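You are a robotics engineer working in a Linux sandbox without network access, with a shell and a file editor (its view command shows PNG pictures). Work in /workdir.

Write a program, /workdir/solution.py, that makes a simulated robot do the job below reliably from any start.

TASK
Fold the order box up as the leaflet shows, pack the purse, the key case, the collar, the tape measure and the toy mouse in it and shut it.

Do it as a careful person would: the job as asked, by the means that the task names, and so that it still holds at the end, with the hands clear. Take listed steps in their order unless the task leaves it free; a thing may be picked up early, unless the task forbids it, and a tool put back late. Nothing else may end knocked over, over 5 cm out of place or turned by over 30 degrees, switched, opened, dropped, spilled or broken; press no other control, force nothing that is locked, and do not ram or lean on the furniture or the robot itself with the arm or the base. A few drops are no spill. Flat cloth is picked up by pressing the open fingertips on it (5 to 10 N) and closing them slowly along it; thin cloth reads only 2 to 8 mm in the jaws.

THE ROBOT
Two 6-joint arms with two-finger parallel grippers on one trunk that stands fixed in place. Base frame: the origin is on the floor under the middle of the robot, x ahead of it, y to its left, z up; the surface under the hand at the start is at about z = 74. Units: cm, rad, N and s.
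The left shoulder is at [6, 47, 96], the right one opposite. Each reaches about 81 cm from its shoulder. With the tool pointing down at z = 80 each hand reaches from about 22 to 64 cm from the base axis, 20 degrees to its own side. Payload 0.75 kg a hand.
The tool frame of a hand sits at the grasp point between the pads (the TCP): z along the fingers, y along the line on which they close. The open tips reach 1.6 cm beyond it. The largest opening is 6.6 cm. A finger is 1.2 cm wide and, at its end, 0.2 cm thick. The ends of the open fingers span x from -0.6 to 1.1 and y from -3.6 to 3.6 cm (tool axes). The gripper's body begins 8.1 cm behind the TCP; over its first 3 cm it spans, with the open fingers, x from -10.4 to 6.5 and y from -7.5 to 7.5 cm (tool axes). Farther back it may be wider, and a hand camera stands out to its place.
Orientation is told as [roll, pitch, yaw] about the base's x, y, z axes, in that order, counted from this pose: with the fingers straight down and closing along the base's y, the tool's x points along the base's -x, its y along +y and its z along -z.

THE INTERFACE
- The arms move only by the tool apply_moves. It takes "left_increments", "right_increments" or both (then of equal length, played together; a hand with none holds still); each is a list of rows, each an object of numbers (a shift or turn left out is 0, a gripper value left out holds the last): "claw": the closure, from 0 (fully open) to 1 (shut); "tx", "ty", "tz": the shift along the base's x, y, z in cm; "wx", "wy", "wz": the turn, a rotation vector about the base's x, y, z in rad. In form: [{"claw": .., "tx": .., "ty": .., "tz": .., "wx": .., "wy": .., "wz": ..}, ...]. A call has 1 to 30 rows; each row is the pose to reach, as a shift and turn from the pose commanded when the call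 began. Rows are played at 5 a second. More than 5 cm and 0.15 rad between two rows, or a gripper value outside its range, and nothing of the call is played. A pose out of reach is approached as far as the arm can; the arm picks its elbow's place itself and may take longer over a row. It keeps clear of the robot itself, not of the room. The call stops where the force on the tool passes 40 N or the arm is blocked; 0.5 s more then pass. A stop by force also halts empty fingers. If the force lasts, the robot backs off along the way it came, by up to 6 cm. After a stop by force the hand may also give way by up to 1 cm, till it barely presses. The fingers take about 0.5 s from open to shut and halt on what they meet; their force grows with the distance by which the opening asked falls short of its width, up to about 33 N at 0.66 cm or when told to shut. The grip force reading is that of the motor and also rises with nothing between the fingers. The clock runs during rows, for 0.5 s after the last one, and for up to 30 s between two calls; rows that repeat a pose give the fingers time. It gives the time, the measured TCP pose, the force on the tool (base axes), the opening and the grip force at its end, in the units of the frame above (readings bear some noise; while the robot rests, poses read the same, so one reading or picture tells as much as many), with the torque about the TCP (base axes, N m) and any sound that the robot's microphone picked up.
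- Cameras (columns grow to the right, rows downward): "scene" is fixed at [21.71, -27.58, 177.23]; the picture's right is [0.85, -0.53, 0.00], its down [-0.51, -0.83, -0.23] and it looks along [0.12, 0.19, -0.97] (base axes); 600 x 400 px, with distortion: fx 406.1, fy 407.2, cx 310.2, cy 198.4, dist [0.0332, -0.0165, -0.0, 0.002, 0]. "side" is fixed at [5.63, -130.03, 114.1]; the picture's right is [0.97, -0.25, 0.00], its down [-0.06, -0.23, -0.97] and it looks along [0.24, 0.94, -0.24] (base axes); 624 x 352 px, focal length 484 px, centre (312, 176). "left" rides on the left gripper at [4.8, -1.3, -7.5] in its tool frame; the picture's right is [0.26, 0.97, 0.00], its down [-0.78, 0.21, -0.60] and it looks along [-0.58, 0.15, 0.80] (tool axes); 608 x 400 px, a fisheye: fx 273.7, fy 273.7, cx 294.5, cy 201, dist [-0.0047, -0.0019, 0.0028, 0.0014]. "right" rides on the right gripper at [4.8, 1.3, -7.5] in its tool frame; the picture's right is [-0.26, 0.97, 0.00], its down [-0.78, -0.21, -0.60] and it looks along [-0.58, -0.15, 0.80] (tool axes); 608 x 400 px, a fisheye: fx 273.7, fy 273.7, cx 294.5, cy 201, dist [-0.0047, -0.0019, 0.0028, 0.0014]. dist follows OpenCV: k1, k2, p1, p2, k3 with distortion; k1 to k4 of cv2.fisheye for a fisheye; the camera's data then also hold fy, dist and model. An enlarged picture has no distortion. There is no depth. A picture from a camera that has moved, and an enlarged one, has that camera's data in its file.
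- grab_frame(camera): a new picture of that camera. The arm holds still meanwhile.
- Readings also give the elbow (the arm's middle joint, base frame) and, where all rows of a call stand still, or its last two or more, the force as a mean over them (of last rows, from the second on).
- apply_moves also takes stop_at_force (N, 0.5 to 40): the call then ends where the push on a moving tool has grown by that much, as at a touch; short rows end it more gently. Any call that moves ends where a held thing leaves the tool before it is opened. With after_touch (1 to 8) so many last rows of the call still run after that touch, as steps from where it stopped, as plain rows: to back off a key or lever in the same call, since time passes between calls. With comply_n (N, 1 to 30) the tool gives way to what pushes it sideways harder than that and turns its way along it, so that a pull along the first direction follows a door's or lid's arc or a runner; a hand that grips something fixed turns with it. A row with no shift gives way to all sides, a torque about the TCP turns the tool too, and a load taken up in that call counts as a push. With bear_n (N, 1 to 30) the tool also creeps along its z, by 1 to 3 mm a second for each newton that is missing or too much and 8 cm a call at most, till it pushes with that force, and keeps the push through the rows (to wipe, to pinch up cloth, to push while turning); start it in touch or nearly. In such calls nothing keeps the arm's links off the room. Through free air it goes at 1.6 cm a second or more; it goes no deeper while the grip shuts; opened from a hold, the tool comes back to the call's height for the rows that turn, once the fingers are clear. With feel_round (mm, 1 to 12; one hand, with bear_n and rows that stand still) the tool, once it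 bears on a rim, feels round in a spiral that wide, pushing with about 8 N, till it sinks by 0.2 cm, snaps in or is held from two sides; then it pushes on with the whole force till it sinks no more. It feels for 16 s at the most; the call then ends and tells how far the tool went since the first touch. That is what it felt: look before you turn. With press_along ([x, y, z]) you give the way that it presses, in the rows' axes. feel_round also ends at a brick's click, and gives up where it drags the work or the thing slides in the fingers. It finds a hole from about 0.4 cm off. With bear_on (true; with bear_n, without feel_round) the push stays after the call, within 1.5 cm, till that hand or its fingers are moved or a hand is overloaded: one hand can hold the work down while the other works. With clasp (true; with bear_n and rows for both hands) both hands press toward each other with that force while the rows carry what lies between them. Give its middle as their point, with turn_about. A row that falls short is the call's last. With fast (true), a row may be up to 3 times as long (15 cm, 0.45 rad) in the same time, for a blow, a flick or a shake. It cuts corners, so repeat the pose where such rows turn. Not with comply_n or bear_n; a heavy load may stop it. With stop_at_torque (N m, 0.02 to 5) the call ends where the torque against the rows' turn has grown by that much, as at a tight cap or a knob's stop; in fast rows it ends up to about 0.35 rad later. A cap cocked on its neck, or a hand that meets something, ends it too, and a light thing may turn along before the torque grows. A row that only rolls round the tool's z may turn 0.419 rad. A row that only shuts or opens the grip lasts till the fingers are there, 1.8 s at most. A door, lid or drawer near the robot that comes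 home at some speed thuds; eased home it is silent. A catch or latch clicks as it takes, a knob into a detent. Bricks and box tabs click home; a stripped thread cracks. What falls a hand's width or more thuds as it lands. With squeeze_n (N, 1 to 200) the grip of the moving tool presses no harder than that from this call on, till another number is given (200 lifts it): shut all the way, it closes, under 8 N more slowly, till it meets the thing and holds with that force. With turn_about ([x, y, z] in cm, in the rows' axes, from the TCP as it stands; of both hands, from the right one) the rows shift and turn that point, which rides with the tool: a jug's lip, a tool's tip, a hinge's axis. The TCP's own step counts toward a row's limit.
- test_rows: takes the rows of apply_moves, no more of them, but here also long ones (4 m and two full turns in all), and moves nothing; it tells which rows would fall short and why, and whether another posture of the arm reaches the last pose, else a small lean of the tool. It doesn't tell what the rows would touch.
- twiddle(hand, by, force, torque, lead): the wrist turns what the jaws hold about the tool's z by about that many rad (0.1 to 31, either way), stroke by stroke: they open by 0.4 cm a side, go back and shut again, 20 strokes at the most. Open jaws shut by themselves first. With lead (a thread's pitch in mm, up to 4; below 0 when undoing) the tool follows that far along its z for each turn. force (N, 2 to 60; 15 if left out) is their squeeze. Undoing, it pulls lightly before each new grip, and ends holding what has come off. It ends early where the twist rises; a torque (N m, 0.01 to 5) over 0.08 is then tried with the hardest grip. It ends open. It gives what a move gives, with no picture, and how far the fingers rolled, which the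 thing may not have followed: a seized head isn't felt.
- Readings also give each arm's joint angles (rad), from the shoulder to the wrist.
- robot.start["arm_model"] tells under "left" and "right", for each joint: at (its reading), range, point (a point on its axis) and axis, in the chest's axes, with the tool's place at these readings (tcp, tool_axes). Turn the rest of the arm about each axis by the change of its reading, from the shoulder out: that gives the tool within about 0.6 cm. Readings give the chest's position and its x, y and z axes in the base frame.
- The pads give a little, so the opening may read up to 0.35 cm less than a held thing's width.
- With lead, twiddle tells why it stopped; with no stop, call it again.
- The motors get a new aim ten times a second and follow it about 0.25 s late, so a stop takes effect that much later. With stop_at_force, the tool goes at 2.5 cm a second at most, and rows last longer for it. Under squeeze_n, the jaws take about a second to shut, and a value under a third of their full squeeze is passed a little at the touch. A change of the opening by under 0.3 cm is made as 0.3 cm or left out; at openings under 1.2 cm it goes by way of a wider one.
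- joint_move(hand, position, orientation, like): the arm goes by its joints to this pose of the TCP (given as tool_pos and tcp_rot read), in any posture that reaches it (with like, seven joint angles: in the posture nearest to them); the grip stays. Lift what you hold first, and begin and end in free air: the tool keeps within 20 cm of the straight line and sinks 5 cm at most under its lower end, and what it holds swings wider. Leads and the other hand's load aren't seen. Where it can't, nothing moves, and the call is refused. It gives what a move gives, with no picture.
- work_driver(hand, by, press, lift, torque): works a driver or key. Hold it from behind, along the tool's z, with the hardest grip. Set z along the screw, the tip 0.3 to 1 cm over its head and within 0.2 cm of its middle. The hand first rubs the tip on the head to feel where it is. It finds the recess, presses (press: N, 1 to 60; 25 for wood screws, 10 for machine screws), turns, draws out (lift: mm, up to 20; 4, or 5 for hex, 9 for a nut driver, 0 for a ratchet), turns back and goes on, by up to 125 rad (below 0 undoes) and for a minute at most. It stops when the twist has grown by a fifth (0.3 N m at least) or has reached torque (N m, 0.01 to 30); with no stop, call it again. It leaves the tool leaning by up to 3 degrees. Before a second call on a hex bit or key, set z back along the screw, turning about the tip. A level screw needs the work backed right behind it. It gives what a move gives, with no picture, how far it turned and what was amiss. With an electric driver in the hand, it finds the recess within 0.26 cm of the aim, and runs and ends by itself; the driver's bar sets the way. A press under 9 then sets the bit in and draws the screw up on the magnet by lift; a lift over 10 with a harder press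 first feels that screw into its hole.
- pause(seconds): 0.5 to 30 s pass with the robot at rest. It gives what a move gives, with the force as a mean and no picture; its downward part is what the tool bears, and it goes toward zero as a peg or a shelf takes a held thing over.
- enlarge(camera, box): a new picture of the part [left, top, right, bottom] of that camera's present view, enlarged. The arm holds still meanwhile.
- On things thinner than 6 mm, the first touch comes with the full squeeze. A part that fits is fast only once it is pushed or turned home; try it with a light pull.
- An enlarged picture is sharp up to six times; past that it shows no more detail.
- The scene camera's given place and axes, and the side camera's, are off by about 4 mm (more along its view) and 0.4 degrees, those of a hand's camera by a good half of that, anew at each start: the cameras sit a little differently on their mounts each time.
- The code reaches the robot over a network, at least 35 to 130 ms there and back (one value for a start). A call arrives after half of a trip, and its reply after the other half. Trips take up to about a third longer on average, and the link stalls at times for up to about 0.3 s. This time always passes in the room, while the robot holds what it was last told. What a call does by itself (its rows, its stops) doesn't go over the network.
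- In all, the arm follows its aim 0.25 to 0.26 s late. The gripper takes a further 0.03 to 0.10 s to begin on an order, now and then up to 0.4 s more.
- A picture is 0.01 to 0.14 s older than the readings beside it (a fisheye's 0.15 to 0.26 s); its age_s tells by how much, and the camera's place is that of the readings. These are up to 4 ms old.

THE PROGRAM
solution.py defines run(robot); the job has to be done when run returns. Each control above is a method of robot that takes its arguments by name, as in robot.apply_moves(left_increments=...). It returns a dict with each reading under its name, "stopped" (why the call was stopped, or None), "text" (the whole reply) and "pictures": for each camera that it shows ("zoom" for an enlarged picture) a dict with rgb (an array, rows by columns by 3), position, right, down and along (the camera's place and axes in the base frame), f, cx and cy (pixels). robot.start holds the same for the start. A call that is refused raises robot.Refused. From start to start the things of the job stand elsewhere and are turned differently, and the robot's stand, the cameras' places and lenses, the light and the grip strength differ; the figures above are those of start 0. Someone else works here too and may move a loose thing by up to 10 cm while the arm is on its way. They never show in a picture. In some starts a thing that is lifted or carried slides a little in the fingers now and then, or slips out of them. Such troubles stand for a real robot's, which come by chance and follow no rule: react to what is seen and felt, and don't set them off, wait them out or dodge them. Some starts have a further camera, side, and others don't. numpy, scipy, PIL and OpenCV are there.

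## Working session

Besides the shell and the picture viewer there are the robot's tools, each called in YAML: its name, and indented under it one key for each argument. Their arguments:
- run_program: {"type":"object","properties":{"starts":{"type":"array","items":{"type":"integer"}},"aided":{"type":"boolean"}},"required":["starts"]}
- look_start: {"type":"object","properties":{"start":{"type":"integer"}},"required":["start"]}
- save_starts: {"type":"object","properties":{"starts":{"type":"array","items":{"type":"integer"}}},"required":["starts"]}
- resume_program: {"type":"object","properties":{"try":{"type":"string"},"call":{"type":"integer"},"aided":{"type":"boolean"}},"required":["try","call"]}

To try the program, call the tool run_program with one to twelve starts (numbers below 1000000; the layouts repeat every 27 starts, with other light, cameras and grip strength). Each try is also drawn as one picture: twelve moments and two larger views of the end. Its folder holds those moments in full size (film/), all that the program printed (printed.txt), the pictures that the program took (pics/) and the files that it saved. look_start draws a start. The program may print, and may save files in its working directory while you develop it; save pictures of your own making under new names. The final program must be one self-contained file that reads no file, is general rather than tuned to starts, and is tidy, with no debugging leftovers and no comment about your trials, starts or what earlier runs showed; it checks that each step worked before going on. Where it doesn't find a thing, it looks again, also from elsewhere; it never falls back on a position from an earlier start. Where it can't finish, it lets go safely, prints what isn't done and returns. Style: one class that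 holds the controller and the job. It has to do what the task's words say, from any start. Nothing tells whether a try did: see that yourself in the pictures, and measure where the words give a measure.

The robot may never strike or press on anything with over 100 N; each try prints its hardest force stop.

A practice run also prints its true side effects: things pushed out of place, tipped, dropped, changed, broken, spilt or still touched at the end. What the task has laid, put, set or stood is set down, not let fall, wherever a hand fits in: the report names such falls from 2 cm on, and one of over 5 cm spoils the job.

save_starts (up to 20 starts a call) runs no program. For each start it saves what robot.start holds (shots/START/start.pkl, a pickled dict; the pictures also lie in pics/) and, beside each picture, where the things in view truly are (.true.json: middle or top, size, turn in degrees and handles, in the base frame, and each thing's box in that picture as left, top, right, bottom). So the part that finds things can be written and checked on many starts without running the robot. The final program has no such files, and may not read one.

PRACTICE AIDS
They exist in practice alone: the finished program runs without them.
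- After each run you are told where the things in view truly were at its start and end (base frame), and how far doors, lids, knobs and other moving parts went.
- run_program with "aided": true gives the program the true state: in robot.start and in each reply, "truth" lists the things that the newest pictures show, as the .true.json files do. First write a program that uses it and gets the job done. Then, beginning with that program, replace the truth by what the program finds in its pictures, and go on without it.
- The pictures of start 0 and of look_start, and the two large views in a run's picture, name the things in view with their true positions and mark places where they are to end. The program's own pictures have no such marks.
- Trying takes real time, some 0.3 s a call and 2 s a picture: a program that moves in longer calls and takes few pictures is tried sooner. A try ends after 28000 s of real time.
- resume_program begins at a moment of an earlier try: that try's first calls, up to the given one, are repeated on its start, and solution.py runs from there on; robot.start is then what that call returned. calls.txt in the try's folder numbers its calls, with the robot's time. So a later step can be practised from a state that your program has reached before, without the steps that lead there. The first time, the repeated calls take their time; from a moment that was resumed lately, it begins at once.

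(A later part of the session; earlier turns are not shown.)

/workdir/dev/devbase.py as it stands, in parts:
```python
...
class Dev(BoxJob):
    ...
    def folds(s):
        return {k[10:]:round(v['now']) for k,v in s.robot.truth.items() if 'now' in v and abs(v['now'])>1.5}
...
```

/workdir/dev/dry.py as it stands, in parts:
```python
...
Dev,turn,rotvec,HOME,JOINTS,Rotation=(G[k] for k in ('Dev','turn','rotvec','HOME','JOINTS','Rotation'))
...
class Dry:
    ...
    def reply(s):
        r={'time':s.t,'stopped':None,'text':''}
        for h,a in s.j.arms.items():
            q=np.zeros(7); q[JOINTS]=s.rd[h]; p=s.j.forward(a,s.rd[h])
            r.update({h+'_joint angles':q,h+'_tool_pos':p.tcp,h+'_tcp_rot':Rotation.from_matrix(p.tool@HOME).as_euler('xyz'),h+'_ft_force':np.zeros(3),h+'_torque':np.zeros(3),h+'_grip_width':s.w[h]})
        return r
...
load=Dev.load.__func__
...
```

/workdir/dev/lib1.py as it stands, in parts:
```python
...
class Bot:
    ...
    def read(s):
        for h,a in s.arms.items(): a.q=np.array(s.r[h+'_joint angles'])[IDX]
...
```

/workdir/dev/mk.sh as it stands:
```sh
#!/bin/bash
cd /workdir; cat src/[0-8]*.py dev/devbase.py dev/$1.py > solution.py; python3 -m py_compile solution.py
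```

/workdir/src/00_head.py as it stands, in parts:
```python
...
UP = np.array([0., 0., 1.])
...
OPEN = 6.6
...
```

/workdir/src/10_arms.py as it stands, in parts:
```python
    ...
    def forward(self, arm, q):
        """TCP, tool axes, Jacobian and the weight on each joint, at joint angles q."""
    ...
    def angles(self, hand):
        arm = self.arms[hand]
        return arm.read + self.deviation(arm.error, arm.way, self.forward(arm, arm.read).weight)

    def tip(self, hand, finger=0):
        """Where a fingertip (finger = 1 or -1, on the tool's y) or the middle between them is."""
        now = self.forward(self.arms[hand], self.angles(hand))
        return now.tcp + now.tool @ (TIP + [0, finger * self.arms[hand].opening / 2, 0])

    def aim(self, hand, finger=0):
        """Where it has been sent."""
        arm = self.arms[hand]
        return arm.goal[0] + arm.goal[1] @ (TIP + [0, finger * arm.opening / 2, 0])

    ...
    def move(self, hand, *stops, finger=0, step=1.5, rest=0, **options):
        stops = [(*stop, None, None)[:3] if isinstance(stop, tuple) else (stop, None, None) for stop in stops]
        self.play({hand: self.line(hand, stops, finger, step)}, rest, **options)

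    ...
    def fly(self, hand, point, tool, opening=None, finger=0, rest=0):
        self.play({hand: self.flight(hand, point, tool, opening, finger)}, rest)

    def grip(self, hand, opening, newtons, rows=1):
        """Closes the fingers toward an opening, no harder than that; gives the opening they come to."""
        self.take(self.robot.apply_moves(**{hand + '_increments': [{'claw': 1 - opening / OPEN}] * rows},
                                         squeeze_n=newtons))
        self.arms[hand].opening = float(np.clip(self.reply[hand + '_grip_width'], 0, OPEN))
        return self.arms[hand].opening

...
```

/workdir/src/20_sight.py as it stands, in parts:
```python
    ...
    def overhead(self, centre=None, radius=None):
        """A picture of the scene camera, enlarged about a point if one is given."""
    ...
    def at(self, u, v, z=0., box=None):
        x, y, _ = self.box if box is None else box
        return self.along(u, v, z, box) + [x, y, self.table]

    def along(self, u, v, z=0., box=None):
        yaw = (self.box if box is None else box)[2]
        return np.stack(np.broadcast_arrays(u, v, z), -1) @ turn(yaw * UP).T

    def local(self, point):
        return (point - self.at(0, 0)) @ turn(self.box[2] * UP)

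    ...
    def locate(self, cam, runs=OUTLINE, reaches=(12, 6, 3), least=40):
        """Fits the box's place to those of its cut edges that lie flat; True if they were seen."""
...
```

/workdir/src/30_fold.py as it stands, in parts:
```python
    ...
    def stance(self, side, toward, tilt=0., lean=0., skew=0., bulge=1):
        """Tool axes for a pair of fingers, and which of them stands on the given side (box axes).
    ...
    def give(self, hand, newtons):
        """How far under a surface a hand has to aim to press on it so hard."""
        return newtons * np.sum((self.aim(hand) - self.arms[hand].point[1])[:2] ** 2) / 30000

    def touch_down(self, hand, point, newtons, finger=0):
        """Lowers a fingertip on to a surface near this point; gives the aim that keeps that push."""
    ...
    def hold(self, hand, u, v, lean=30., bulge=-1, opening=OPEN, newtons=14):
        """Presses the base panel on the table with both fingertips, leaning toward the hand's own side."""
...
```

resume_program:
  try: "023_start4"
  call: 42
  aided: true

```text
start 4: the program ran to its end; ended at 224 s after 89 calls; force stops 0; side effects: order box is still touched; picture: runs/030_start4/film.png
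truly, at the start (base frame, cm): order box middle [42.6, -7.2, 74.1], turned 177.0 degrees; purse middle [69.6, 16.9, 74.9], turned -94.0 degrees; order box inside top [42.6, -7.3, 74.2], turned 177.0 degrees; key case middle [57.1, 29.5, 74.9], turned 137.0 degrees; collar middle [30.9, 17.4, 74.8], turned 144.0 degrees; tape measure middle [48.4, 18.5, 74.8], turned -140.0 degrees; toy mouse middle [58.8, 14.4, 74.9], turned -17.0 degrees; brass paw type middle [33.8, 30.0, 75.1], turned -90.0 degrees; brass e type middle [41.8, 30.0, 75.1], turned -90.0 degrees; brass h type middle [33.8, 35.5, 75.1], turned -90.0 degrees; brass s type middle [49.8, 30.0, 75.1], turned -90.0 degrees; order box right side middle [30.8, -6.6, 74.1], turned to 0.0 degrees (shut 90.0, open 0.0); thumb nut middle [33.8, 44.0, 74.8], turned -90.0 degrees; order box right front ear middle [31.4, 4.5, 74.1], turned to -0.0 degrees (shut 90.0, open 0.0); order box front wall middle [43.2, 4.0, 74.1], turned to -0.0 degrees (shut 90.0, open 0.0); order box wall top middle [43.3, 6.9, 74.1], turned to -0.0 degrees (shut 90.0, open 0.0)
truly, at the end (base frame, cm): order box middle [39.6, -10.6, 74.1], turned -178.0 degrees; purse middle [69.6, 16.9, 74.9], turned -94.0 degrees; order box inside top [39.6, -10.7, 74.2], turned -178.0 degrees; key case middle [57.1, 29.5, 74.9], turned 137.0 degrees; collar middle [30.9, 17.4, 74.8], turned 144.0 degrees; tape measure middle [48.4, 18.5, 74.8], turned -140.0 degrees; toy mouse middle [58.8, 14.4, 74.9], turned -17.0 degrees; order box front wall middle [39.2, 0.6, 74.1], turned to 0.1 degrees (shut 90.0, open 0.0); order box wall top middle [39.1, 3.5, 74.1], turned to 0.7 degrees (shut 90.0, open 0.0); order box inner wall middle [38.9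, 6.4, 74.1], turned to 0.0 degrees (shut 90.0, open 0.0); order box left side middle [51.4, -10.1, 74.1], turned to 0.2 degrees (shut 90.0, open 0.0); order box left back ear middle [51.9, -21.2, 74.1], turned to 0.0 degrees (shut 90.0, open 0.0); order box left front ear middle [50.9, 1.0, 74.1], turned to 0.1 degrees (shut 90.0, open 0.0); order box right front ear middle [27.4, 0.1, 74.1], turned to 0.1 degrees (shut 90.0, open 0.0); order box right side middle [27.8, -11.1, 74.1], turned to 0.1 degrees (shut 90.0, open 0.0); order box back wall middle [40.1, -21.8, 74.1], turned to 0.0 degrees (shut 90.0, open 0.0)
truly, parts that move: order box right side turns from 90 (shut) to 0 (open) degrees: 0 at the start, 0 to 0.1 on the way, 0.1 at the end; order box right front ear turns from 90 (shut) to 0 (open) degrees: -0 at the start, -0 to 0.1 on the way, 0.1 at the end; order box front wall turns from 90 (shut) to 0 (open) degrees: -0 at the start, -0 to 0.1 on the way, 0.1 at the end; order box wall top turns from 90 (shut) to 0 (open) degrees: -0 at the start, -0 to 0.9 on the way, 0.7 at the end; order box lid flap turns from 90 (shut) to 0 (open) degrees: 0.2 at the start, 0.2 to 0.2 on the way, 0.2 at the end; order box right lid wing turns from 90 (shut) to 0 (open) degrees: 0.3 at the start, 0.3 to 0.3 on the way, 0.3 at the end; order box inner wall turns from 90 (shut) to 0 (open) degrees: 0 at the start, 0 to 0 on the way, 0 at the end; order box left front ear turns from 90 (shut) to 0 (open) degrees: 0.1 at the start, 0.1 to 0.1 on the way, 0.1 at the end
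hold l tip [0.15 4.87 0.52] err [ 0.15 -0.8   1.77] F [ 3.8 -3.7 18.7] w 6.59 0.1
refit True [ 0.03 -0.03  0.06]
flap
  down r tip [  0.06 -35.24   0.17] err [ 0.06 -0.04  0.19] F [-13.   -1.1  10.1] w 6.59 0.1
  in r tip [  0.23 -34.95   0.18] err [ 0.31 -0.56  0.15] F [-8.  -5.1  7.2] w 4.98 1.8
  up r tip [ -0.44 -33.05   2.03] err [-0.21 -0.05 -0.12] F [ 8.   0.8 -5.7] w 2.17 0.0
  lifted [39.7, -10.4, 74.1] 4 0 {}
  stands [39.7, -10.4, 74.1] 4 0 {}
  over [39.7, -10.4, 74.1] 4 0 {}
  free [39.7, -10.4, 74.1] 4 0 {}
refit True [ 0.08 -0.02  0.2 ]
near wing
  down r tip [-13.97 -22.04   0.16] err [-0.02 -0.04  0.12] F [-2.  -2.2 17.2] w 6.59 0.5
  in r tip [-13.89 -22.02   0.18] err [-0.11 -0.04  0.14] F [-4.8 -2.  19.6] w 6.26 1.7
  up r tip [-11.55 -21.59   2.16] err [0.24 0.18 0.02] F [ 4.7  1.3 -6.5] w 2.25 0.1
  lifted [39.8, -10.4, 74.1] 5 0 {}
  stands [39.8, -10.4, 74.1] 5 0 {}
  over [39.8, -10.4, 74.1] 5 0 {}
  free [39.8, -10.4, 74.1] 5 0 {}
refit True [ 0.1  -0.01  0.4 ]
far wing
  down r tip [ 14.   -22.02   0.17] err [ 0.05 -0.02  0.4 ] F [-3.2 -0.3 12. ] w 6.52 0.1
  in r tip [ 13.41 -22.05   0.16] err [ 0.38 -0.14  0.35] F [-3.6 -1.7  6.3] w 4.75 2.1
  up r tip [ 11.53 -21.77   1.77] err [-0.26  0.   -0.37] F [13.4  3.3 -6.1] w 2.25 0.1
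  lifted [39.6, -10.5, 74.1] 3 0 {}
  stands [39.6, -10.5, 74.1] 3 0 {}
  over [39.6, -10.5, 74.1] 3 0 {}
  free [39.6, -10.5, 74.1] 3 0 {}
refit True [-0.21 -0.13 -1.67]
near
  down r tip [-14.93  -2.94   0.24] err [0.1  0.06 0.27] F [-6.  -7.4 14. ] w 6.59 0.2
  in r tip [-14.94  -2.94   0.23] err [-0.01  0.05  0.26] F [-6.4 -8.3 16.7] w 6.41 3.9
  up r tip [-12.63  -2.72   2.54] err [0.24 0.05 0.02] F [ 5.   5.3 -6.6] w 2.24 0.1
  lifted [39.8, -10.5, 74.1] 3 0 {}
  stands [39.8, -10.5, 74.1] 3 0 {}
  over [39.8, -10.5, 74.1] 3 0 {}
  free [39.8, -10.5, 74.1] 3 0 {}
refit True [0.16 0.04 0.47]
far
  down r tip [15.32 -2.92  0.18] err [0.29 0.08 0.52] F [ 6.5  2.8 14. ] w 6.5 0.0
  in r tip [14.53 -2.94  0.28] err [ 0.52 -0.04  0.56] F [2.2 1.  7.5] w 4.55 3.2
  up r tip [12.44 -2.91  2.26] err [-0.34 -0.14 -0.25] F [ 2.9  2.2 -6.2] w 2.06 0.0
  lifted [39.6, -10.6, 74.1] 2 0 {}
  stands [39.6, -10.6, 74.1] 2 0 {}
  over [39.6, -10.6, 74.1] 2 0 {}
  free [39.6, -10.6, 74.1] 2 0 {}
refit True [-0.15 -0.11 -1.03]
SAVED w call 131 t 223.8
```

```bash
cd /workdir; cat > dev/x3.py <<'E'
def run(robot):
    j=Dev.load(robot,'023_start4','s'); at=j.at; dry=getattr(j,'dry',0); h='right'
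    j.hold('left',0,5,30,1)
    def log(f):
        if dry: return ''
        j.overhead(at(0,-32),8); T=j.robot.truth; w=j.reply[h+'_grip_width']; o=j.arms[h].opening; j.arms[h].opening=w; p=j.local(j.tip(h,f)); j.arms[h].opening=o
        return f"({p[1]:.2f} {p[2]:.2f}|{T['order box lid flap']['now']:.1f} {T['order box lid']['now']:.1f}|{w:.1f})"
    first=True
    for mode,x,tilt,lean,skew in [('arm',.5,4,12,8),('arm',1.1,4,12,8),('arm',.5,15,0,0),('grip',3,3,12,6),('grip',6,3,12,6),('grip',4,12,0,0)]:
        T,f=j.stance((0,-1),(1,0),tilt,lean,skew); P=at(0,-35.2,.6*np.sin(np.radians(lean)))
        if first: j.fly(h,P+6*UP,T,OPEN,f); first=False
        j.move(h,(P+1.5*UP,T,OPEN),finger=f)
        low=j.touch_down(h,P,6,f); j.move(h,low,finger=f); out=[log(f)]
        if mode=='arm': j.move(h,low+j.along(0,.5+x),finger=f,step=.5)
        else: j.grip(h,2.2,x,2)
        out.append(log(f)); s=j.aim(h)+j.give(h,6)*UP
        for z in (-.15,-.05,.05,.15,.3,.6):
            j.move(h,s+z*UP); out.append(log(f))
        print(mode,x,tilt,lean,' '.join(out))
        j.grip(h,OPEN,200); j.move(h,j.aim(h)+j.along(0,-1.5)+.5*UP)
E
dev/mk.sh x3; python3 dev/dry.py | grep  "!!\|dry\|Error"
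```

```text
dry end t= 84.19999999999995
```

resume_program:
  try: "023_start4"
  call: 42
  aided: true

```text
start 4: the program ran to its end; ended at 184 s after 130 calls; force stops 0; side effects: order box is still touched; picture: runs/031_start4/film.png
truly, at the start (base frame, cm): order box middle [42.6, -7.2, 74.1], turned 177.0 degrees; purse middle [69.6, 16.9, 74.9], turned -94.0 degrees; order box inside top [42.6, -7.3, 74.2], turned 177.0 degrees; key case middle [57.1, 29.5, 74.9], turned 137.0 degrees; collar middle [30.9, 17.4, 74.8], turned 144.0 degrees; tape measure middle [48.4, 18.5, 74.8], turned -140.0 degrees; toy mouse middle [58.8, 14.4, 74.9], turned -17.0 degrees; brass paw type middle [33.8, 30.0, 75.1], turned -90.0 degrees; brass e type middle [41.8, 30.0, 75.1], turned -90.0 degrees; brass h type middle [33.8, 35.5, 75.1], turned -90.0 degrees; brass s type middle [49.8, 30.0, 75.1], turned -90.0 degrees; order box right side middle [30.8, -6.6, 74.1], turned to 0.0 degrees (shut 90.0, open 0.0); thumb nut middle [33.8, 44.0, 74.8], turned -90.0 degrees; order box right front ear middle [31.4, 4.5, 74.1], turned to -0.0 degrees (shut 90.0, open 0.0); order box front wall middle [43.2, 4.0, 74.1], turned to -0.0 degrees (shut 90.0, open 0.0); order box wall top middle [43.3, 6.9, 74.1], turned to -0.0 degrees (shut 90.0, open 0.0)
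truly, at the end (base frame, cm): order box middle [39.8, -10.4, 74.1], turned -176.0 degrees; purse middle [69.6, 16.9, 74.9], turned -94.0 degrees; order box inside top [39.8, -10.5, 74.2], turned -176.0 degrees; key case middle [57.1, 29.5, 74.9], turned 137.0 degrees; collar middle [30.9, 17.4, 74.8], turned 144.0 degrees; tape measure middle [48.4, 18.5, 74.8], turned -140.0 degrees; toy mouse middle [58.8, 14.4, 74.9], turned -17.0 degrees; order box lid flap middle [41.8, -42.7, 74.1], turned to 1.2 degrees (shut 90.0, open 0.0); order box front wall middle [39.1, 0.8, 74.1], turned to 0.0 degrees (shut 90.0, open 0.0); order box wall top middle [38.9, 3.7, 74.1], turned to 0.8 degrees (shut 90.0, open 0.0); order box inner wall middle [38.7, 6.6, 74.1], turned to 0.0 degrees (shut 90.0, open 0.0); order box lid middle [41.2, -32.3, 74.1], turned to -0.0 degrees (shut 90.0, open 0.0); order box left front ear middle [50.8, 1.5, 74.1], turned to 0.1 degrees (shut 90.0, open 0.0); order box right front ear middle [27.3, 0.0, 74.1], turned to 0.1 degrees (shut 90.0, open 0.0); order box left side middle [51.6, -9.6, 74.1], turned to 0.1 degrees (shut 90.0, open 0.0); order box right side middle [28.0, -11.1, 74.1], turned to 0.1 degrees (shut 90.0, open 0.0)
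truly, parts that move: order box right side turns from 90 (shut) to 0 (open) degrees: 0 at the start, 0 to 0.1 on the way, 0.1 at the end; order box right front ear turns from 90 (shut) to 0 (open) degrees: -0 at the start, -0 to 0.1 on the way, 0.1 at the end; order box front wall turns from 90 (shut) to 0 (open) degrees: -0 at the start, -0 to -0 on the way, 0 at the end; order box wall top turns from 90 (shut) to 0 (open) degrees: -0 at the start, -0 to 0.9 on the way, 0.8 at the end; order box lid flap turns from 90 (shut) to 0 (open) degrees: 0.2 at the start, 0 to 1.2 on the way, 1.2 at the end; order box right lid wing turns from 90 (shut) to 0 (open) degrees: 0.3 at the start, 0.3 to 0.3 on the way, 0.3 at the end; order box inner wall turns from 90 (shut) to 0 (open) degrees: 0 at the start, 0 to 0 on the way, 0 at the end; order box left front ear turns from 90 (shut) to 0 (open) degrees: 0.1 at the start, 0.1 to 0.1 on the way, 0.1 at the end
arm 0.5 4 12 (-35.27 0.14|0.2 -0.0|6.6) (-35.04 0.20|0.2 -0.0|6.6) (-34.97 0.15|0.2 -0.0|6.6) (-34.96 0.16|0.2 -0.0|6.6) (-34.98 0.19|0.2 0.0|6.6) (-34.98 0.33|0.2 0.3|6.6) (-34.99 0.33|0.2 0.4|6.6) (-34.97 0.62|0.2 1.1|6.6)
arm 1.1 4 12 (-35.29 0.21|0.2 -0.0|6.6) (-34.94 0.14|0.2 -0.0|6.6) (-34.93 0.16|0.1 -0.0|6.6) (-34.97 0.16|0.1 -0.0|6.6) (-34.98 0.24|0.1 0.0|6.6) (-34.91 0.26|0.1 0.1|6.6) (-34.91 0.30|0.1 0.2|6.6) (-34.90 0.60|0.1 1.2|6.6)
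arm 0.5 15 0 (-35.26 0.11|0.1 -0.0|6.6) (-35.21 0.03|0.1 -0.0|6.6) (-34.98 0.12|0.1 -0.0|6.6) (-34.88 0.11|0.0 -0.0|6.6) (-34.87 0.15|0.0 -0.0|6.6) (-34.87 0.12|0.0 -0.0|6.6) (-34.86 0.12|0.0 0.0|6.6) (-34.83 0.53|0.0 1.0|6.6)
grip 3 3 12 (-35.26 0.20|0.1 -0.0|6.6) (-35.18 0.15|0.1 -0.0|5.5) (-35.11 0.15|0.1 -0.0|5.5) (-35.12 0.15|0.1 -0.0|5.5) (-34.98 0.23|0.1 0.1|5.2) (-34.98 0.31|0.1 0.2|5.2) (-34.98 0.39|0.1 0.4|5.2) (-34.98 0.70|0.1 1.1|5.2)
grip 6 3 12 (-35.25 0.19|0.1 -0.1|6.6) (-34.91 0.15|0.0 -0.0|4.4) (-34.98 0.15|0.0 -0.0|4.4) (-34.97 0.22|0.1 -0.0|4.3) (-34.97 0.22|0.1 -0.0|4.3) (-34.97 0.31|0.1 0.1|4.3) (-34.89 0.38|0.1 0.3|4.3) (-34.89 0.70|0.1 1.2|4.3)
grip 4 12 0 (-35.26 0.05|0.1 -0.0|6.6) (-34.89 0.14|0.0 -0.0|4.5) (-34.86 0.14|-0.0 -0.0|4.5) (-34.86 0.13|-0.0 -0.0|4.5) (-34.88 0.28|-0.0 0.2|4.5) (-34.82 0.29|-0.0 0.2|4.6) (-34.80 0.32|-0.0 0.3|4.6) (-33.52 0.82|1.2 -0.0|3.4)
```

```bash
cd /workdir; cat > dev/x3.py <<'E'
def run(robot):
    j=Dev.load(robot,'023_start4','s'); at=j.at; dry=getattr(j,'dry',0); h='right'
    j.hold('left',0,5,30,1,newtons=18)
    def log(f,names,side):
        if dry: return ''
        cam=j.overhead(at(0,-12),28); T=j.robot.truth; w=j.reply[h+'_grip_width']; o=j.arms[h].opening; j.arms[h].opening=w; p=j.local(j.tip(h,f)); j.arms[h].opening=o
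        return f"({p[:2]@side:.2f} {p[2]:.2f}|"+' '.join(f"{T['order box '+n]['now']:.1f}" for n in names)+f"|{w:.1f} {j.reply[h+'_grip_force']})"
    S={'flap':((0,-34.7),(0,-1),(1,0),['lid flap','lid'],12),'far':((14.53,-3),(1,0),(0,-1),['left side'],20),'fw':((13.45,-21),(1,0),(0,-1),['left lid wing','lid'],12)}
    last=None
    for what,x in [('flap',3),('flap',6),('fw',3),('fw',5),('far',3),('far',6)]:
        E,side,toward,names,lean=S[what]; side=np.array(side)
        T,f=j.stance(side,toward,3,lean,6); P=at(*(E+.6*side),.6*np.sin(np.radians(lean)))
        if what!=last: j.move(h,j.aim(h)+6*UP,step=3); j.fly(h,P+6*UP,T,OPEN,f); last=what
        j.move(h,(P+1.5*UP,T,OPEN),finger=f)
        low=j.touch_down(h,P,5,f); j.move(h,low,finger=f)
        j.grip(h,2.2,x,2)
        out=[log(f,names,side)]; s=j.aim(h)+j.give(h,5)*UP
        j.move(h,s-.1*UP)
        for z in (0,.3,.6,1,1.5,2.2):
            j.move(h,s+z*UP); out.append(log(f,names,side))
        print(what,x,' '.join(out))
        j.grip(h,OPEN,200); j.move(h,j.aim(h)+j.along(*(side*1.5))+.5*UP)
        if not dry: b=j.box.copy(); print('refit',j.locate(j.overhead(at(0,-7),30)),(j.box-b)*[1,1,57],j.folds())
E
dev/mk.sh x3; python3 dev/dry.py | grep  "!!\|dry\|Error"
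```

```text
dry end t= 99.39999999999993
```

resume_program:
  try: "023_start4"
  call: 42
  aided: true

```text
start 4: the program ran to its end; ended at 220 s after 141 calls; force stops 0; side effects: order box is still touched; picture: runs/032_start4/film.png
truly, at the start (base frame, cm): order box middle [42.6, -7.2, 74.1], turned 177.0 degrees; purse middle [69.6, 16.9, 74.9], turned -94.0 degrees; order box inside top [42.6, -7.3, 74.2], turned 177.0 degrees; key case middle [57.1, 29.5, 74.9], turned 137.0 degrees; collar middle [30.9, 17.4, 74.8], turned 144.0 degrees; tape measure middle [48.4, 18.5, 74.8], turned -140.0 degrees; toy mouse middle [58.8, 14.4, 74.9], turned -17.0 degrees; brass paw type middle [33.8, 30.0, 75.1], turned -90.0 degrees; brass e type middle [41.8, 30.0, 75.1], turned -90.0 degrees; brass h type middle [33.8, 35.5, 75.1], turned -90.0 degrees; brass s type middle [49.8, 30.0, 75.1], turned -90.0 degrees; order box right side middle [30.8, -6.6, 74.1], turned to 0.0 degrees (shut 90.0, open 0.0); thumb nut middle [33.8, 44.0, 74.8], turned -90.0 degrees; order box right front ear middle [31.4, 4.5, 74.1], turned to -0.0 degrees (shut 90.0, open 0.0); order box front wall middle [43.2, 4.0, 74.1], turned to -0.0 degrees (shut 90.0, open 0.0); order box wall top middle [43.3, 6.9, 74.1], turned to -0.0 degrees (shut 90.0, open 0.0)
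truly, at the end (base frame, cm): order box middle [39.3, -11.0, 74.1], turned 178.0 degrees; purse middle [69.6, 16.9, 74.9], turned -94.0 degrees; order box inside top [39.3, -11.1, 74.2], turned 178.0 degrees; key case middle [57.1, 29.5, 74.9], turned 137.0 degrees; collar middle [30.9, 17.4, 74.8], turned 144.0 degrees; tape measure middle [48.4, 18.5, 74.8], turned -140.0 degrees; toy mouse middle [58.8, 14.4, 74.9], turned -17.0 degrees; order box front wall middle [39.6, 0.2, 74.1], turned to 0.0 degrees (shut 90.0, open 0.0); order box left side middle [51.1, -11.4, 74.1], turned to 0.0 degrees (shut 90.0, open 0.0); order box wall top middle [39.7, 3.1, 74.1], turned to 0.7 degrees (shut 90.0, open 0.0); order box left back ear middle [50.7, -22.4, 74.1], turned to 0.3 degrees (shut 90.0, open 0.0); order box inner wall middle [39.8, 6.0, 74.1], turned to 0.0 degrees (shut 90.0, open 0.0); order box right front ear middle [27.8, 0.5, 74.1], turned to 0.1 degrees (shut 90.0, open 0.0); order box left front ear middle [51.4, -0.2, 74.1], turned to 0.2 degrees (shut 90.0, open 0.0); order box right side middle [27.5, -10.7, 74.1], turned to 0.2 degrees (shut 90.0, open 0.0); order box back wall middle [39.0, -22.2, 74.1], turned to 0.0 degrees (shut 90.0, open 0.0)
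truly, parts that move: order box right side turns from 90 (shut) to 0 (open) degrees: 0 at the start, 0 to 0.2 on the way, 0.2 at the end; order box right front ear turns from 90 (shut) to 0 (open) degrees: -0 at the start, -0 to 0.1 on the way, 0.1 at the end; order box front wall turns from 90 (shut) to 0 (open) degrees: -0 at the start, -0 to 0.1 on the way, 0 at the end; order box wall top turns from 90 (shut) to 0 (open) degrees: -0 at the start, -0 to 0.9 on the way, 0.7 at the end; order box lid flap turns from 90 (shut) to 0 (open) degrees: 0.2 at the start, 0 to 1.1 on the way, 1.1 at the end; order box right lid wing turns from 90 (shut) to 0 (open) degrees: 0.3 at the start, 0.3 to 0.3 on the way, 0.3 at the end; order box inner wall turns from 90 (shut) to 0 (open) degrees: 0 at the start, 0 to 0 on the way, 0 at the end; order box left front ear turns from 90 (shut) to 0 (open) degrees: 0.1 at the start, 0.1 to 0.2 on the way, 0.2 at the end
flap 3 (35.14 0.18|0.1 -0.0|5.3 2.1) (35.08 0.21|0.1 -0.0|5.0 3.4) (35.05 0.37|0.1 0.5|5.0 3.2) (35.05 0.66|0.1 1.3|5.0 3.0) (35.03 1.14|0.1 2.3|5.0 2.9) (35.02 1.60|0.1 3.1|4.9 2.6) (33.89 2.35|0.1 -0.0|3.9 0.0)
refit True [ 0.24 -0.18  0.29] {}
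flap 6 (34.91 0.18|0.1 -0.0|4.2 5.9) (34.89 0.23|0.1 -0.0|4.2 4.2) (34.89 0.40|0.1 0.3|4.2 3.6) (34.89 0.66|0.1 1.2|4.2 3.8) (34.89 1.16|0.4 2.4|3.9 4.3) (33.22 1.75|1.1 -0.1|2.6 0.0) (33.00 2.30|1.1 -0.1|2.3 0.0)
refit True [ 0.04 -0.01 -0.02] {}
fw 3 (13.06 0.18|-0.0 -0.0|3.3 1.7) (12.01 0.40|0.1 -0.1|2.2 1.6) (11.63 0.36|-0.0 -0.0|2.1 0.0) (11.89 0.89|-0.0 -0.0|2.1 0.1) (11.65 1.10|-0.0 -0.0|2.1 0.1) (11.56 1.48|-0.0 -0.0|2.1 0.0) (11.97 2.46|-0.0 -0.0|2.1 0.2)
refit True [-0.35 -0.27 -3.12] {}
fw 5 (13.46 0.14|-0.0 -0.0|4.6 3.1) (12.50 0.28|0.3 -0.1|3.2 1.1) (11.67 0.36|-0.0 -0.0|2.1 0.0) (11.86 0.73|-0.0 -0.0|2.1 0.1) (11.76 1.04|-0.0 -0.0|2.1 0.0) (11.73 1.57|-0.0 -0.0|2.1 0.1) (11.89 2.37|-0.0 -0.0|2.1 0.0)
refit True [-0.27 -0.18 -2.49] {}
far 3 (14.43 0.21|-0.0|4.3 1.8) (14.45 0.41|1.2|4.3 2.9) (13.12 0.53|0.4|2.9 0.1) (12.77 0.73|0.4|2.3 0.1) (13.01 1.24|0.4|2.3 0.1) (12.89 1.54|0.4|2.3 0.1) (12.86 2.30|0.4|2.3 0.0)
refit True [-0.01 -0.01 -0.13] {}
far 6 (14.45 0.27|0.0|3.9 4.7) (12.91 0.41|0.0|2.2 0.2) (12.86 0.47|0.0|2.2 0.1) (12.93 0.74|0.0|2.2 0.0) (12.79 0.90|0.0|2.2 0.1) (12.91 1.56|0.0|2.2 0.1) (12.67 2.07|0.0|2.2 0.1)
refit True [-0.01 -0.   -0.12] {}
```

```bash
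cd /workdir; cat > dev/x3.py <<'E'
def run(robot):
    j=Dev.load(robot,'023_start4','s'); at=j.at; dry=getattr(j,'dry',0); h='right'
    j.hold('left',0,4,32,1,newtons=20)
    def log(f,names,side,pic=True):
        if dry: return ''
        w=j.reply[h+'_grip_width']; o=j.arms[h].opening; j.arms[h].opening=w; p=j.local(j.tip(h,f)); j.arms[h].opening=o; a=''
        if pic: j.cam=j.overhead(at(0,-7),30); T=j.robot.truth; a=' '.join(f"{T['order box '+n]['now']:.1f}" for n in names)
        return f"({p[:2]@side:.2f} {p[2]:.2f}|{a}|{w:.1f} {j.reply[h+'_grip_force']})"
    S={'far':((14.53,-6.5),(1,0),(0,-1),['left side']),'near':((-14.53,-3),(-1,0),(0,-1),['right side'])}
    last=None
    for what in ('near','far'):
      for tilt,lean,skew,press,cap,rows in [(2.5,0,0,6,12,1),(2.5,0,0,6,12,4),(2.5,12,6,6,12,1),(2.5,12,6,6,12,4),(2.5,12,-6,6,12,1),(2.5,12,6,10,20,1),(10,12,6,6,12,1),(2.5,25,10,6,12,1)]:
        E,side,toward,names=S[what]; side=np.array(side)
        T,f=j.stance(side,toward,tilt,lean,skew); P=at(*(E+.6*side),.6*np.sin(np.radians(lean)))
        if what!=last: j.move(h,j.aim(h)+6*UP,step=3); j.fly(h,P+6*UP,T,OPEN,f); last=what
        j.move(h,(P+1.5*UP,T,OPEN),finger=f)
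        low=j.touch_down(h,P,press,f); j.move(h,low,finger=f); out=[log(f,names,side,0)]
        j.grip(h,3.6,cap,2)
        out.append(log(f,names,side,0)); s=j.aim(h)+j.give(h,press)*UP
        j.move(h,*[s+.6*(k+1)/rows*UP for k in range(rows)]); out.append(log(f,names,side))
        print(what,tilt,lean,skew,press,cap,rows,' '.join(out))
        j.grip(h,OPEN,200); j.move(h,j.aim(h)+j.along(*(side*1.))+.5*UP)
        if not dry: b=j.box.copy(); j.locate(j.overhead(at(0,-7),30)); print('      ',(j.box-b)*[1,1,57],j.robot.truth['order box '+names[0]]['now'])
E
dev/mk.sh x3; python3 dev/dry.py | grep  "!!\|dry\|Error"
```

```text
  !! t=8 hands 45.7 table 1.6 platform 14.0 elbow 1.19 ['left']
dry end t= 146.39999999999998
```

resume_program:
  try: "023_start4"
  call: 42
  aided: true

```text
start 4: the program ran to its end; ended at 298 s after 167 calls; force stops 0; side effects: order box is still touched; picture: runs/033_start4/film.png
truly, at the start (base frame, cm): order box middle [42.6, -7.2, 74.1], turned 177.0 degrees; purse middle [69.6, 16.9, 74.9], turned -94.0 degrees; order box inside top [42.6, -7.3, 74.2], turned 177.0 degrees; key case middle [57.1, 29.5, 74.9], turned 137.0 degrees; collar middle [30.9, 17.4, 74.8], turned 144.0 degrees; tape measure middle [48.4, 18.5, 74.8], turned -140.0 degrees; toy mouse middle [58.8, 14.4, 74.9], turned -17.0 degrees; brass paw type middle [33.8, 30.0, 75.1], turned -90.0 degrees; brass e type middle [41.8, 30.0, 75.1], turned -90.0 degrees; brass h type middle [33.8, 35.5, 75.1], turned -90.0 degrees; brass s type middle [49.8, 30.0, 75.1], turned -90.0 degrees; order box right side middle [30.8, -6.6, 74.1], turned to 0.0 degrees (shut 90.0, open 0.0); thumb nut middle [33.8, 44.0, 74.8], turned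 -90.0 degrees; order box right front ear middle [31.4, 4.5, 74.1], turned to -0.0 degrees (shut 90.0, open 0.0); order box front wall middle [43.2, 4.0, 74.1], turned to -0.0 degrees (shut 90.0, open 0.0); order box wall top middle [43.3, 6.9, 74.1], turned to -0.0 degrees (shut 90.0, open 0.0)
truly, at the end (base frame, cm): order box middle [40.6, -10.3, 74.1], turned -175.0 degrees; purse middle [69.6, 16.9, 74.9], turned -94.0 degrees; order box inside top [40.6, -10.4, 74.2], turned -175.0 degrees; key case middle [57.1, 29.5, 74.9], turned 137.0 degrees; collar middle [30.9, 17.4, 74.8], turned 144.0 degrees; tape measure middle [48.4, 18.5, 74.8], turned -140.0 degrees; toy mouse middle [58.8, 14.4, 74.9], turned -17.0 degrees; order box left back ear middle [53.2, -20.4, 74.1], turned to 0.2 degrees (shut 90.0, open 0.0); order box front wall middle [39.7, 0.9, 74.1], turned to 0.1 degrees (shut 90.0, open 0.0); order box left side middle [52.4, -9.3, 74.1], turned to 0.1 degrees (shut 90.0, open 0.0); order box wall top middle [39.5, 3.8, 74.1], turned to 0.6 degrees (shut 90.0, open 0.0); order box inner wall middle [39.2, 6.7, 74.1], turned to -0.0 degrees (shut 90.0, open 0.0); order box right side middle [28.8, -11.2, 74.1], turned to 0.9 degrees (shut 90.0, open 0.0); order box right front ear middle [28.0, -0.1, 74.2], turned to 0.2 degrees (shut 90.0, open 0.0); order box left front ear middle [51.4, 1.8, 74.1], turned to 0.2 degrees (shut 90.0, open 0.0); order box back wall middle [41.5, -21.4, 74.1], turned to 0.0 degrees (shut 90.0, open 0.0)
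truly, parts that move: order box right side turns from 90 (shut) to 0 (open) degrees: 0 at the start, 0 to 6.3 on the way, 0.9 at the end; order box right front ear turns from 90 (shut) to 0 (open) degrees: -0 at the start, -0 to 0.3 on the way, 0.2 at the end; order box front wall turns from 90 (shut) to 0 (open) degrees: -0 at the start, -0 to 0.2 on the way, 0.1 at the end; order box wall top turns from 90 (shut) to 0 (open) degrees: -0 at the start, -0 to 0.9 on the way, 0.6 at the end; order box lid flap turns from 90 (shut) to 0 (open) degrees: 0.2 at the start, 0.2 to 0.2 on the way, 0.2 at the end; order box right lid wing turns from 90 (shut) to 0 (open) degrees: 0.3 at the start, 0.3 to 0.3 on the way, 0.3 at the end; order box inner wall turns from 90 (shut) to 0 (open) degrees: 0 at the start, 0 to 0 on the way, -0 at the end; order box left side turns from 90 (shut) to 0 (open) degrees: 0.1 at the start, 0 to 1 on the way, 0.1 at the end
near 2.5 0 0 6 12 1 (15.06 0.16||6.6 0.2) (14.37 0.14||4.4 8.6) (14.10 0.43|2.8|3.7 3.0)
       [ 0.36 -0.04  0.78] 1.1
near 2.5 0 0 6 12 4 (15.08 0.15||6.6 0.1) (14.45 0.18||4.2 9.4) (14.18 0.50|3.4|3.6 3.1)
       [0.2  0.05 0.48] 0.9
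near 2.5 12 6 6 12 1 (15.16 0.26||6.6 0.4) (14.28 0.26||4.0 11.9) (13.94 0.64|0.0|3.6 0.1)
       [0.26 0.13 0.33] 0.0
near 2.5 12 6 6 12 4 (15.13 0.25||6.6 0.0) (15.05 0.25||5.3 9.4) (14.42 0.54|1.3|4.1 2.3)
       [0.13 0.04 0.38] 1.1
near 2.5 12 -6 6 12 1 (14.99 0.26||6.6 0.2) (14.45 0.24||4.0 9.2) (14.44 0.45|0.8|3.7 3.7)
       [0.03 0.02 0.09] 0.7
near 2.5 12 6 10 20 1 (15.09 0.28||6.6 0.0) (14.49 0.21||4.1 12.7) (14.00 0.72|0.8|3.7 0.0)
       [0.07 0.03 0.13] 0.8
near 10 12 6 6 12 1 (15.15 0.28||6.6 0.3) (14.29 0.18||3.8 6.0) (14.22 0.72|6.3|3.6 2.5)
       [0.26 0.12 0.51] 0.3
near 2.5 25 10 6 12 1 (14.91 0.38||6.6 0.7) (14.61 0.31||4.5 8.9) (14.43 0.64|2.9|3.7 3.3)
       [0.11 0.04 0.41] 1.0
far 2.5 0 0 6 12 1 (15.07 0.04||6.5 0.0) (14.48 0.10||4.8 9.7) (13.71 0.67|1.0|3.9 0.0)
       [-0.09 -0.06 -0.54] 1.0
far 2.5 0 0 6 12 4 (15.40 0.03||6.6 0.0) (14.35 0.04||5.0 9.6) (13.90 1.02|0.8|3.6 0.1)
       [-0.03 -0.02 -0.09] 0.8
far 2.5 12 6 6 12 1 (15.32 0.22||6.5 0.0) (14.46 0.29||3.8 6.2) (13.49 0.47|0.0|3.6 0.1)
       [-0.1  -0.05 -0.5 ] 0.0
far 2.5 12 6 6 12 4 (15.46 0.15||6.5 0.1) (14.41 0.22||3.8 4.6) (13.57 0.63|0.0|3.6 0.2)
       [-0.08 -0.05 -0.4 ] 0.0
far 2.5 12 -6 6 12 1 (15.42 0.16||6.5 0.1) (14.40 0.27||3.8 6.0) (13.51 0.57|0.2|3.6 0.0)
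       [-0.02 -0.01 -0.13] 0.2
far 2.5 12 6 10 20 1 (15.54 0.21||6.5 0.2) (14.50 0.30||3.7 4.5) (13.58 0.65|0.0|3.6 0.1)
       [-0.03 -0.03 -0.19] 0.0
far 10 12 6 6 12 1 (15.24 0.17||6.5 0.1) (14.44 0.22||3.6 1.4) (13.45 0.80|0.5|3.6 0.1)
       [-0.01 -0.01 -0.07] 0.5
far 2.5 25 10 6 12 1 (15.42 0.27||6.6 0.0) (14.39 0.35||3.8 4.8) (13.54 0.67|0.1|3.6 0.2)
       [-0.1  -0.06 -0.53] 0.1
```

```bash
cd /workdir; cat > dev/x3.py <<'E'
def run(robot):
    j=Dev.load(robot,'023_start4','s'); at=j.at; dry=getattr(j,'dry',0); log=[]
    def note(h,tag,f=0):
        a=j.arms[h]; p=j.forward(a,a.read); r=j.tip(h,f)-j.forward(a,j.angles(h)).tcp
        J=(p.jacobian[:3]+np.cross(p.jacobian[3:].T,r).T)/100
        log.append((h,tag,a.command.copy(),a.read.copy(),a.way.copy(),np.array(j.reply[h+'_ft_force']),J,p.weight,j.tip(h,f),j.aim(h,f)))
    h='left'; j.hold(h,0,4,32,1,newtons=2); note(h,'hold'); s=j.aim(h)
    for k in range(1,6): j.move(h,s+k*.45*(j.along(0,.4)-UP),rest=1); note(h,'hold')
    h='right'
    for what,E,side,toward,lean in (('flap',(0,-34.7),(0,-1),(1,0),0),('far',(14.53,-6.5),(1,0),(0,-1),0),('near',(-14.53,-3),(-1,0),(0,-1),0)):
        side=np.array(side); T,f=j.stance(side,toward,3,lean,0); P=at(*(E+.5*side),0)
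        j.fly(h,P+6*UP,T,OPEN,f); low=j.touch_down(h,P,4,f); j.move(h,low,finger=f,rest=1); note(h,what,f)
        for k in range(1,8):
            j.move(h,low-k*.35*j.along(*side)+k*.35*UP*{'flap':0,'far':-.45,'near':.35}[what],finger=f,rest=1); note(h,what,f)
        j.move(h,(low+.5*j.along(*side)),low+6*UP+j.along(*side),finger=f,step=1)
    if not dry: pickle.dump(log,open('k2.pkl','wb'))
E
dev/mk.sh x3; python3 dev/dry.py | grep  "!!\|dry\|Error"
cat > dev/fit2.py <<'E'
import pickle,numpy as np,glob
np.set_printoptions(precision=2,suppress=True,linewidth=190)
log=pickle.load(open(sorted(glob.glob('/workdir/runs/*/k2.pkl'))[-1],'rb'))
last=None
for h,tag,c,r,way,F,J,w,tip,aim in log:
    if tag!=last: print(tag,'J',J.round(2).tolist()); r0=r
    last=tag; print(' D',((c-r)*1000).round(0).astype(int),'dq',((r-r0)*1000).round(0).astype(int),way.astype(int),'F',F,'tip',tip-[0,0,74],'err',tip-aim)
E
```

```text
  !! t=12 hands 48.0 table 1.7 platform 14.0 elbow 1.24 ['left']
dry end t= 61.600000000000016
```

resume_program:
  try: "023_start4"
  call: 42

```text
start 4: the program ran to its end; ended at 141 s after 44 calls; force stops 0; side effects: order box is still touched; picture: runs/034_start4/film.png
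truly, at the start (base frame, cm): order box middle [42.6, -7.2, 74.1], turned 177.0 degrees; purse middle [69.6, 16.9, 74.9], turned -94.0 degrees; order box inside top [42.6, -7.3, 74.2], turned 177.0 degrees; key case middle [57.1, 29.5, 74.9], turned 137.0 degrees; collar middle [30.9, 17.4, 74.8], turned 144.0 degrees; tape measure middle [48.4, 18.5, 74.8], turned -140.0 degrees; toy mouse middle [58.8, 14.4, 74.9], turned -17.0 degrees; brass paw type middle [33.8, 30.0, 75.1], turned -90.0 degrees; brass e type middle [41.8, 30.0, 75.1], turned -90.0 degrees; brass h type middle [33.8, 35.5, 75.1], turned -90.0 degrees; brass s type middle [49.8, 30.0, 75.1], turned -90.0 degrees; order box right side middle [30.8, -6.6, 74.1], turned to 0.0 degrees (shut 90.0, open 0.0); thumb nut middle [33.8, 44.0, 74.8], turned -90.0 degrees; order box right front ear middle [31.4, 4.5, 74.1], turned to -0.0 degrees (shut 90.0, open 0.0); order box front wall middle [43.2, 4.0, 74.1], turned to -0.0 degrees (shut 90.0, open 0.0); order box wall top middle [43.3, 6.9, 74.1], turned to -0.0 degrees (shut 90.0, open 0.0)
truly, at the end (base frame, cm): order box middle [40.0, -10.5, 74.1], turned -176.0 degrees; purse middle [69.6, 16.9, 74.9], turned -94.0 degrees; order box inside top [40.1, -10.6, 74.2], turned -176.0 degrees; key case middle [57.1, 29.5, 74.9], turned 137.0 degrees; collar middle [30.9, 17.4, 74.8], turned 144.0 degrees; tape measure middle [48.4, 18.5, 74.8], turned -140.0 degrees; toy mouse middle [58.8, 14.4, 74.9], turned -17.0 degrees; order box front wall middle [39.2, 0.7, 74.1], turned to 0.2 degrees (shut 90.0, open 0.0); order box right side middle [28.3, -11.3, 74.1], turned to 0.0 degrees (shut 90.0, open 0.0); order box wall top middle [39.0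, 3.6, 74.1], turned to 0.8 degrees (shut 90.0, open 0.0); order box right back ear middle [29.1, -22.4, 74.1], turned to 0.1 degrees (shut 90.0, open 0.0); order box inner wall middle [38.8, 6.5, 74.2], turned to 0.0 degrees (shut 90.0, open 0.0); order box left side middle [51.8, -9.6, 74.1], turned to 0.6 degrees (shut 90.0, open 0.0); order box right front ear middle [27.5, -0.2, 74.1], turned to 0.1 degrees (shut 90.0, open 0.0); order box left front ear middle [51.0, 1.5, 74.1], turned to 0.1 degrees (shut 90.0, open 0.0); order box back wall middle [40.8, -21.6, 74.1], turned to 0.0 degrees (shut 90.0, open 0.0)
truly, parts that move: order box right side turns from 90 (shut) to 0 (open) degrees: 0 at the start, 0 to 1.1 on the way, 0 at the end; order box right front ear turns from 90 (shut) to 0 (open) degrees: -0 at the start, -0 to 0.1 on the way, 0.1 at the end; order box front wall turns from 90 (shut) to 0 (open) degrees: -0 at the start, -0 to 0.2 on the way, 0.2 at the end; order box wall top turns from 90 (shut) to 0 (open) degrees: -0 at the start, -0 to 0.9 on the way, 0.8 at the end; order box lid flap turns from 90 (shut) to 0 (open) degrees: 0.2 at the start, 0.1 to 0.2 on the way, 0.1 at the end; order box right lid wing turns from 90 (shut) to 0 (open) degrees: 0.3 at the start, 0.3 to 0.3 on the way, 0.3 at the end; order box inner wall turns from 90 (shut) to 0 (open) degrees: 0 at the start, 0 to 0 on the way, 0 at the end; order box left side turns from 90 (shut) to 0 (open) degrees: 0.1 at the start, 0 to 0.9 on the way, 0.6 at the end
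```

```bash
cd /workdir; python3 dev/fit2.py
```

```text
hold J [[-0.53, -0.13, -0.21, -0.06, -0.19, 0.0], [-0.33, 0.17, 0.27, -0.09, 0.08, 0.0], [-0.0, -0.63, -0.35, 0.06, -0.06, -0.0]]
 D [ 0 -3  5 -5 -3  5] dq [0 0 0 0 0 0] [-1  1  1  1 -1 -1] F [ 3.3 -3.8  8.4] tip [39.87 -6.24  0.58] err [ 0.15 -0.15  0.31]
 D [ 0  2  6 -9 -4  8] dq [  0   0   7  15  -9 -17] [-1  1  1  1 -1 -1] F [ 5.7 -5.4 11.8] tip [39.8  -6.26  0.47] err [ 0.1  -0.34  0.65]
 D [ -5   8  11  -8  -8 -10] dq [  0  -1   9  14 -14 -15] [-1  1  1  1 -1 -1] F [ 4.5 -6.1 13.8] tip [39.87 -6.26  0.49] err [ 0.19 -0.52  1.12]
 D [ -5  15  13   0 -11  -7] dq [ -2  -3  14  29 -21 -33] [-1  1  1  1 -1 -1] F [ 2.1 -2.3 17.1] tip [39.95 -6.27  0.57] err [ 0.28 -0.71  1.65]
 D [ -7  22  13  -1 -10 -14] dq [ -2  -5  21  43 -31 -41] [-1  1  1  1 -1 -1] F [ 3.3 -4.6 18.4] tip [39.95 -6.31  0.59] err [ 0.29 -0.94  2.12]
 D [ -9  28  15  -3 -12 -16] dq [ -2  -5  26  57 -38 -55] [-1  1  1  1 -1 -1] F [ 2.6 -3.1 22.3] tip [39.91 -6.35  0.53] err [ 0.26 -1.15  2.52]
flap J [[-0.02, -0.22, -0.46, -0.03, -0.22, -0.03], [0.36, -0.03, -0.05, 0.13, -0.01, 0.0], [0.0, -0.36, -0.17, -0.01, 0.01, 0.0]]
 D [ -3   2   1   9  -6 -12] dq [0 0 0 0 0 0] [-1  1  1  1 -1 -1] F [ 0.2 -0.4 14.5] tip [ 42.42 -45.36  -0.02] err [-0.01 -0.05  0.14]
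 D [  9   2   1  13  -4 -14] dq [ 2  0  0 -4 -2  2] [ 1  1  1  1 -1 -1] F [-1.  -3.3 12.5] tip [ 42.46 -45.28  -0.01] err [ 0.06 -0.32  0.15]
 D [ 15  -1 -10   7  -6  -4] dq [ 5  3 -7  2  0 17] [ 1  1 -1  1 -1  1] F [-12.4  -6.2   8.6] tip [ 42.57 -45.07  -0.02] err [ 0.2  -0.46  0.14]
 D [19  0  6 19 -5 -5] dq [ 11   3  -7 -11  -2  28] [ 1  1  1  1 -1  1] F [ 3.9 -8.6  9.9] tip [ 42.64 -45.01   0.01] err [ 0.29 -0.75  0.17]
 D [27  0  5 24 -3 -2] dq [ 12   3  -7 -16  -4  35] [ 1  1  1  1 -1  1] F [  7.2 -11.4  10.9] tip [ 42.67 -45.03   0.02] err [ 0.35 -1.12  0.18]
 D [37  1  4 26  5  5] dq [ 12   3  -7 -18  -4  37] [1 1 1 1 1 1] F [  3.8 -15.    9.7] tip [ 42.67 -45.06   0.02] err [ 0.37 -1.49  0.18]
 D [44  1  4 29  6 15] dq [ 14   3  -7 -21  -4  37] [1 1 1 1 1 1] F [  5.9 -18.2   8.8] tip [ 42.68 -45.02   0.03] err [ 0.4  -1.81  0.18]
 D [52  2  4 34  6 19] dq [ 16   3  -7 -26  -4  42] [1 1 1 1 1 1] F [  6.6 -21.4   7.9] tip [ 42.67 -45.01   0.03] err [ 0.42 -2.15  0.19]
far J [[-0.31, -0.18, -0.27, -0.11, -0.18, 0.01], [0.49, -0.12, -0.18, 0.16, -0.12, -0.03], [0.0, -0.58, -0.3, -0.01, -0.02, 0.0]]
 D [ 2  1  2  7 -6 -5] dq [0 0 0 0 0 0] [ 1  1  1  1 -1 -1] F [ 7.8  4.1 13.9] tip [ 55.54 -15.59   0.05] err [0.1  0.05 0.39]
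 D [  5 -40   1   7   2  -5] dq [  0 -14  28   0 -24   0] [ 1 -1  1  1 -1 -1] F [16.6  9.4 -2.6] tip [ 55.48 -15.64   0.12] err [0.39 0.02 0.62]
 D [  8 -31  10   8   1   4] dq [  0 -23  46   0 -40   3] [ 1 -1  1  1 -1  1] F [20.5 11.  -0.8] tip [ 55.44 -15.68   0.14] err [0.7  0.01 0.8 ]
 D [  9 -23  18   6  -2   6] dq [  2 -31  63   2 -52   3] [ 1 -1  1  1 -1  1] F [20.4 10.9  3.6] tip [ 55.24 -15.63   0.13] err [0.85 0.09 0.94]
 D [12 -9 11  4 10  4] dq [  2 -45  95   4 -80   8] [ 1 -1  1  1 -1  1] F [17.5  8.6  6.1] tip [ 55.09 -15.71   0.05] err [1.05 0.03 1.03]
 D [16  5 23  6 14  1] dq [  2 -52 107   2 -84  13] [ 1  1  1  1 -1  1] F [25.7 11.9  9.3] tip [ 54.96 -15.86   0.07] err [ 1.27 -0.1   1.2 ]
 D [19 10 20  7 10 -1] dq [   2  -66  133    2 -110   15] [ 1  1  1  1 -1  1] F [26.7 11.4 12.9] tip [ 54.94 -15.89   0.18] err [ 1.6  -0.1   1.47]
 D [22 13 22 11 17 -9] dq [   2  -77  154   -1 -117   29] [ 1  1  1  1 -1  1] F [28.1 10.6 10.7] tip [ 54.7  -16.17   0.21] err [ 1.71 -0.36  1.65]
near J [[-0.33, -0.12, -0.24, -0.12, -0.1, 0.0], [0.19, -0.18, -0.38, 0.09, -0.19, 0.03], [0.0, -0.38, -0.18, 0.01, 0.01, -0.0]]
 D [  2   2   3  -5 -10   2] dq [0 0 0 0 0 0] [ 1  1  1 -1 -1  1] F [ 0.   1.9 13. ] tip [ 25.18 -14.17   0.11] err [-0.03  0.05  0.21]
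 D [ -7  -2 -11  -1  -1   2] dq [ -3   5 -12  -4   7 -14] [-1  1 -1 -1  1 -1] F [-5.8 -5.4  6.8] tip [ 25.52 -14.14   0.12] err [-0.03  0.06  0.11]
 D [-10  -2 -16   2   4  -2] dq [ -7   7 -16   3   9 -19] [-1  1 -1  1  1 -1] F [-9.2 -9.2  4. ] tip [ 25.63 -14.09   0.13] err [-0.28  0.09 -0.01]
 D [-14  -5 -18  -2   4  -1] dq [-10  11 -23   7  17 -28] [-1  1 -1  1  1 -1] F [-11.5  -9.8   2.5] tip [ 25.71 -14.1    0.11] err [-0.54  0.05 -0.15]
 D [-13  -6 -14 -10  -2   1] dq [-17  12 -37   9  30 -38] [-1  1 -1 -1  1 -1] F [-11.8  -8.6   3. ] tip [ 26.11 -14.     0.35] err [-0.49  0.13 -0.04]
 D [-2 -8 -9 -2  1 -6] dq [-35  14 -52   2  35 -38] [-1  1 -1 -1  1 -1] F [-5.2 -6.6  3. ] tip [ 27.09 -14.02   0.54] err [0.13 0.09 0.04]
 D [-2 -8 -9  0 -1  5] dq [-42  14 -61   9  45 -57] [-1  1 -1  1  1 -1] F [-5.4 -6.9  1.6] tip [ 27.35 -14.01   0.73] err [0.04 0.06 0.1 ]
 D [ -4  -1 -14  -1   7   0] dq [-47  14 -66   3  45 -52] [-1  1 -1 -1  1 -1] F [-5.3 -7.2  3.2] tip [ 27.71 -13.99   0.82] err [0.06 0.06 0.07]
```

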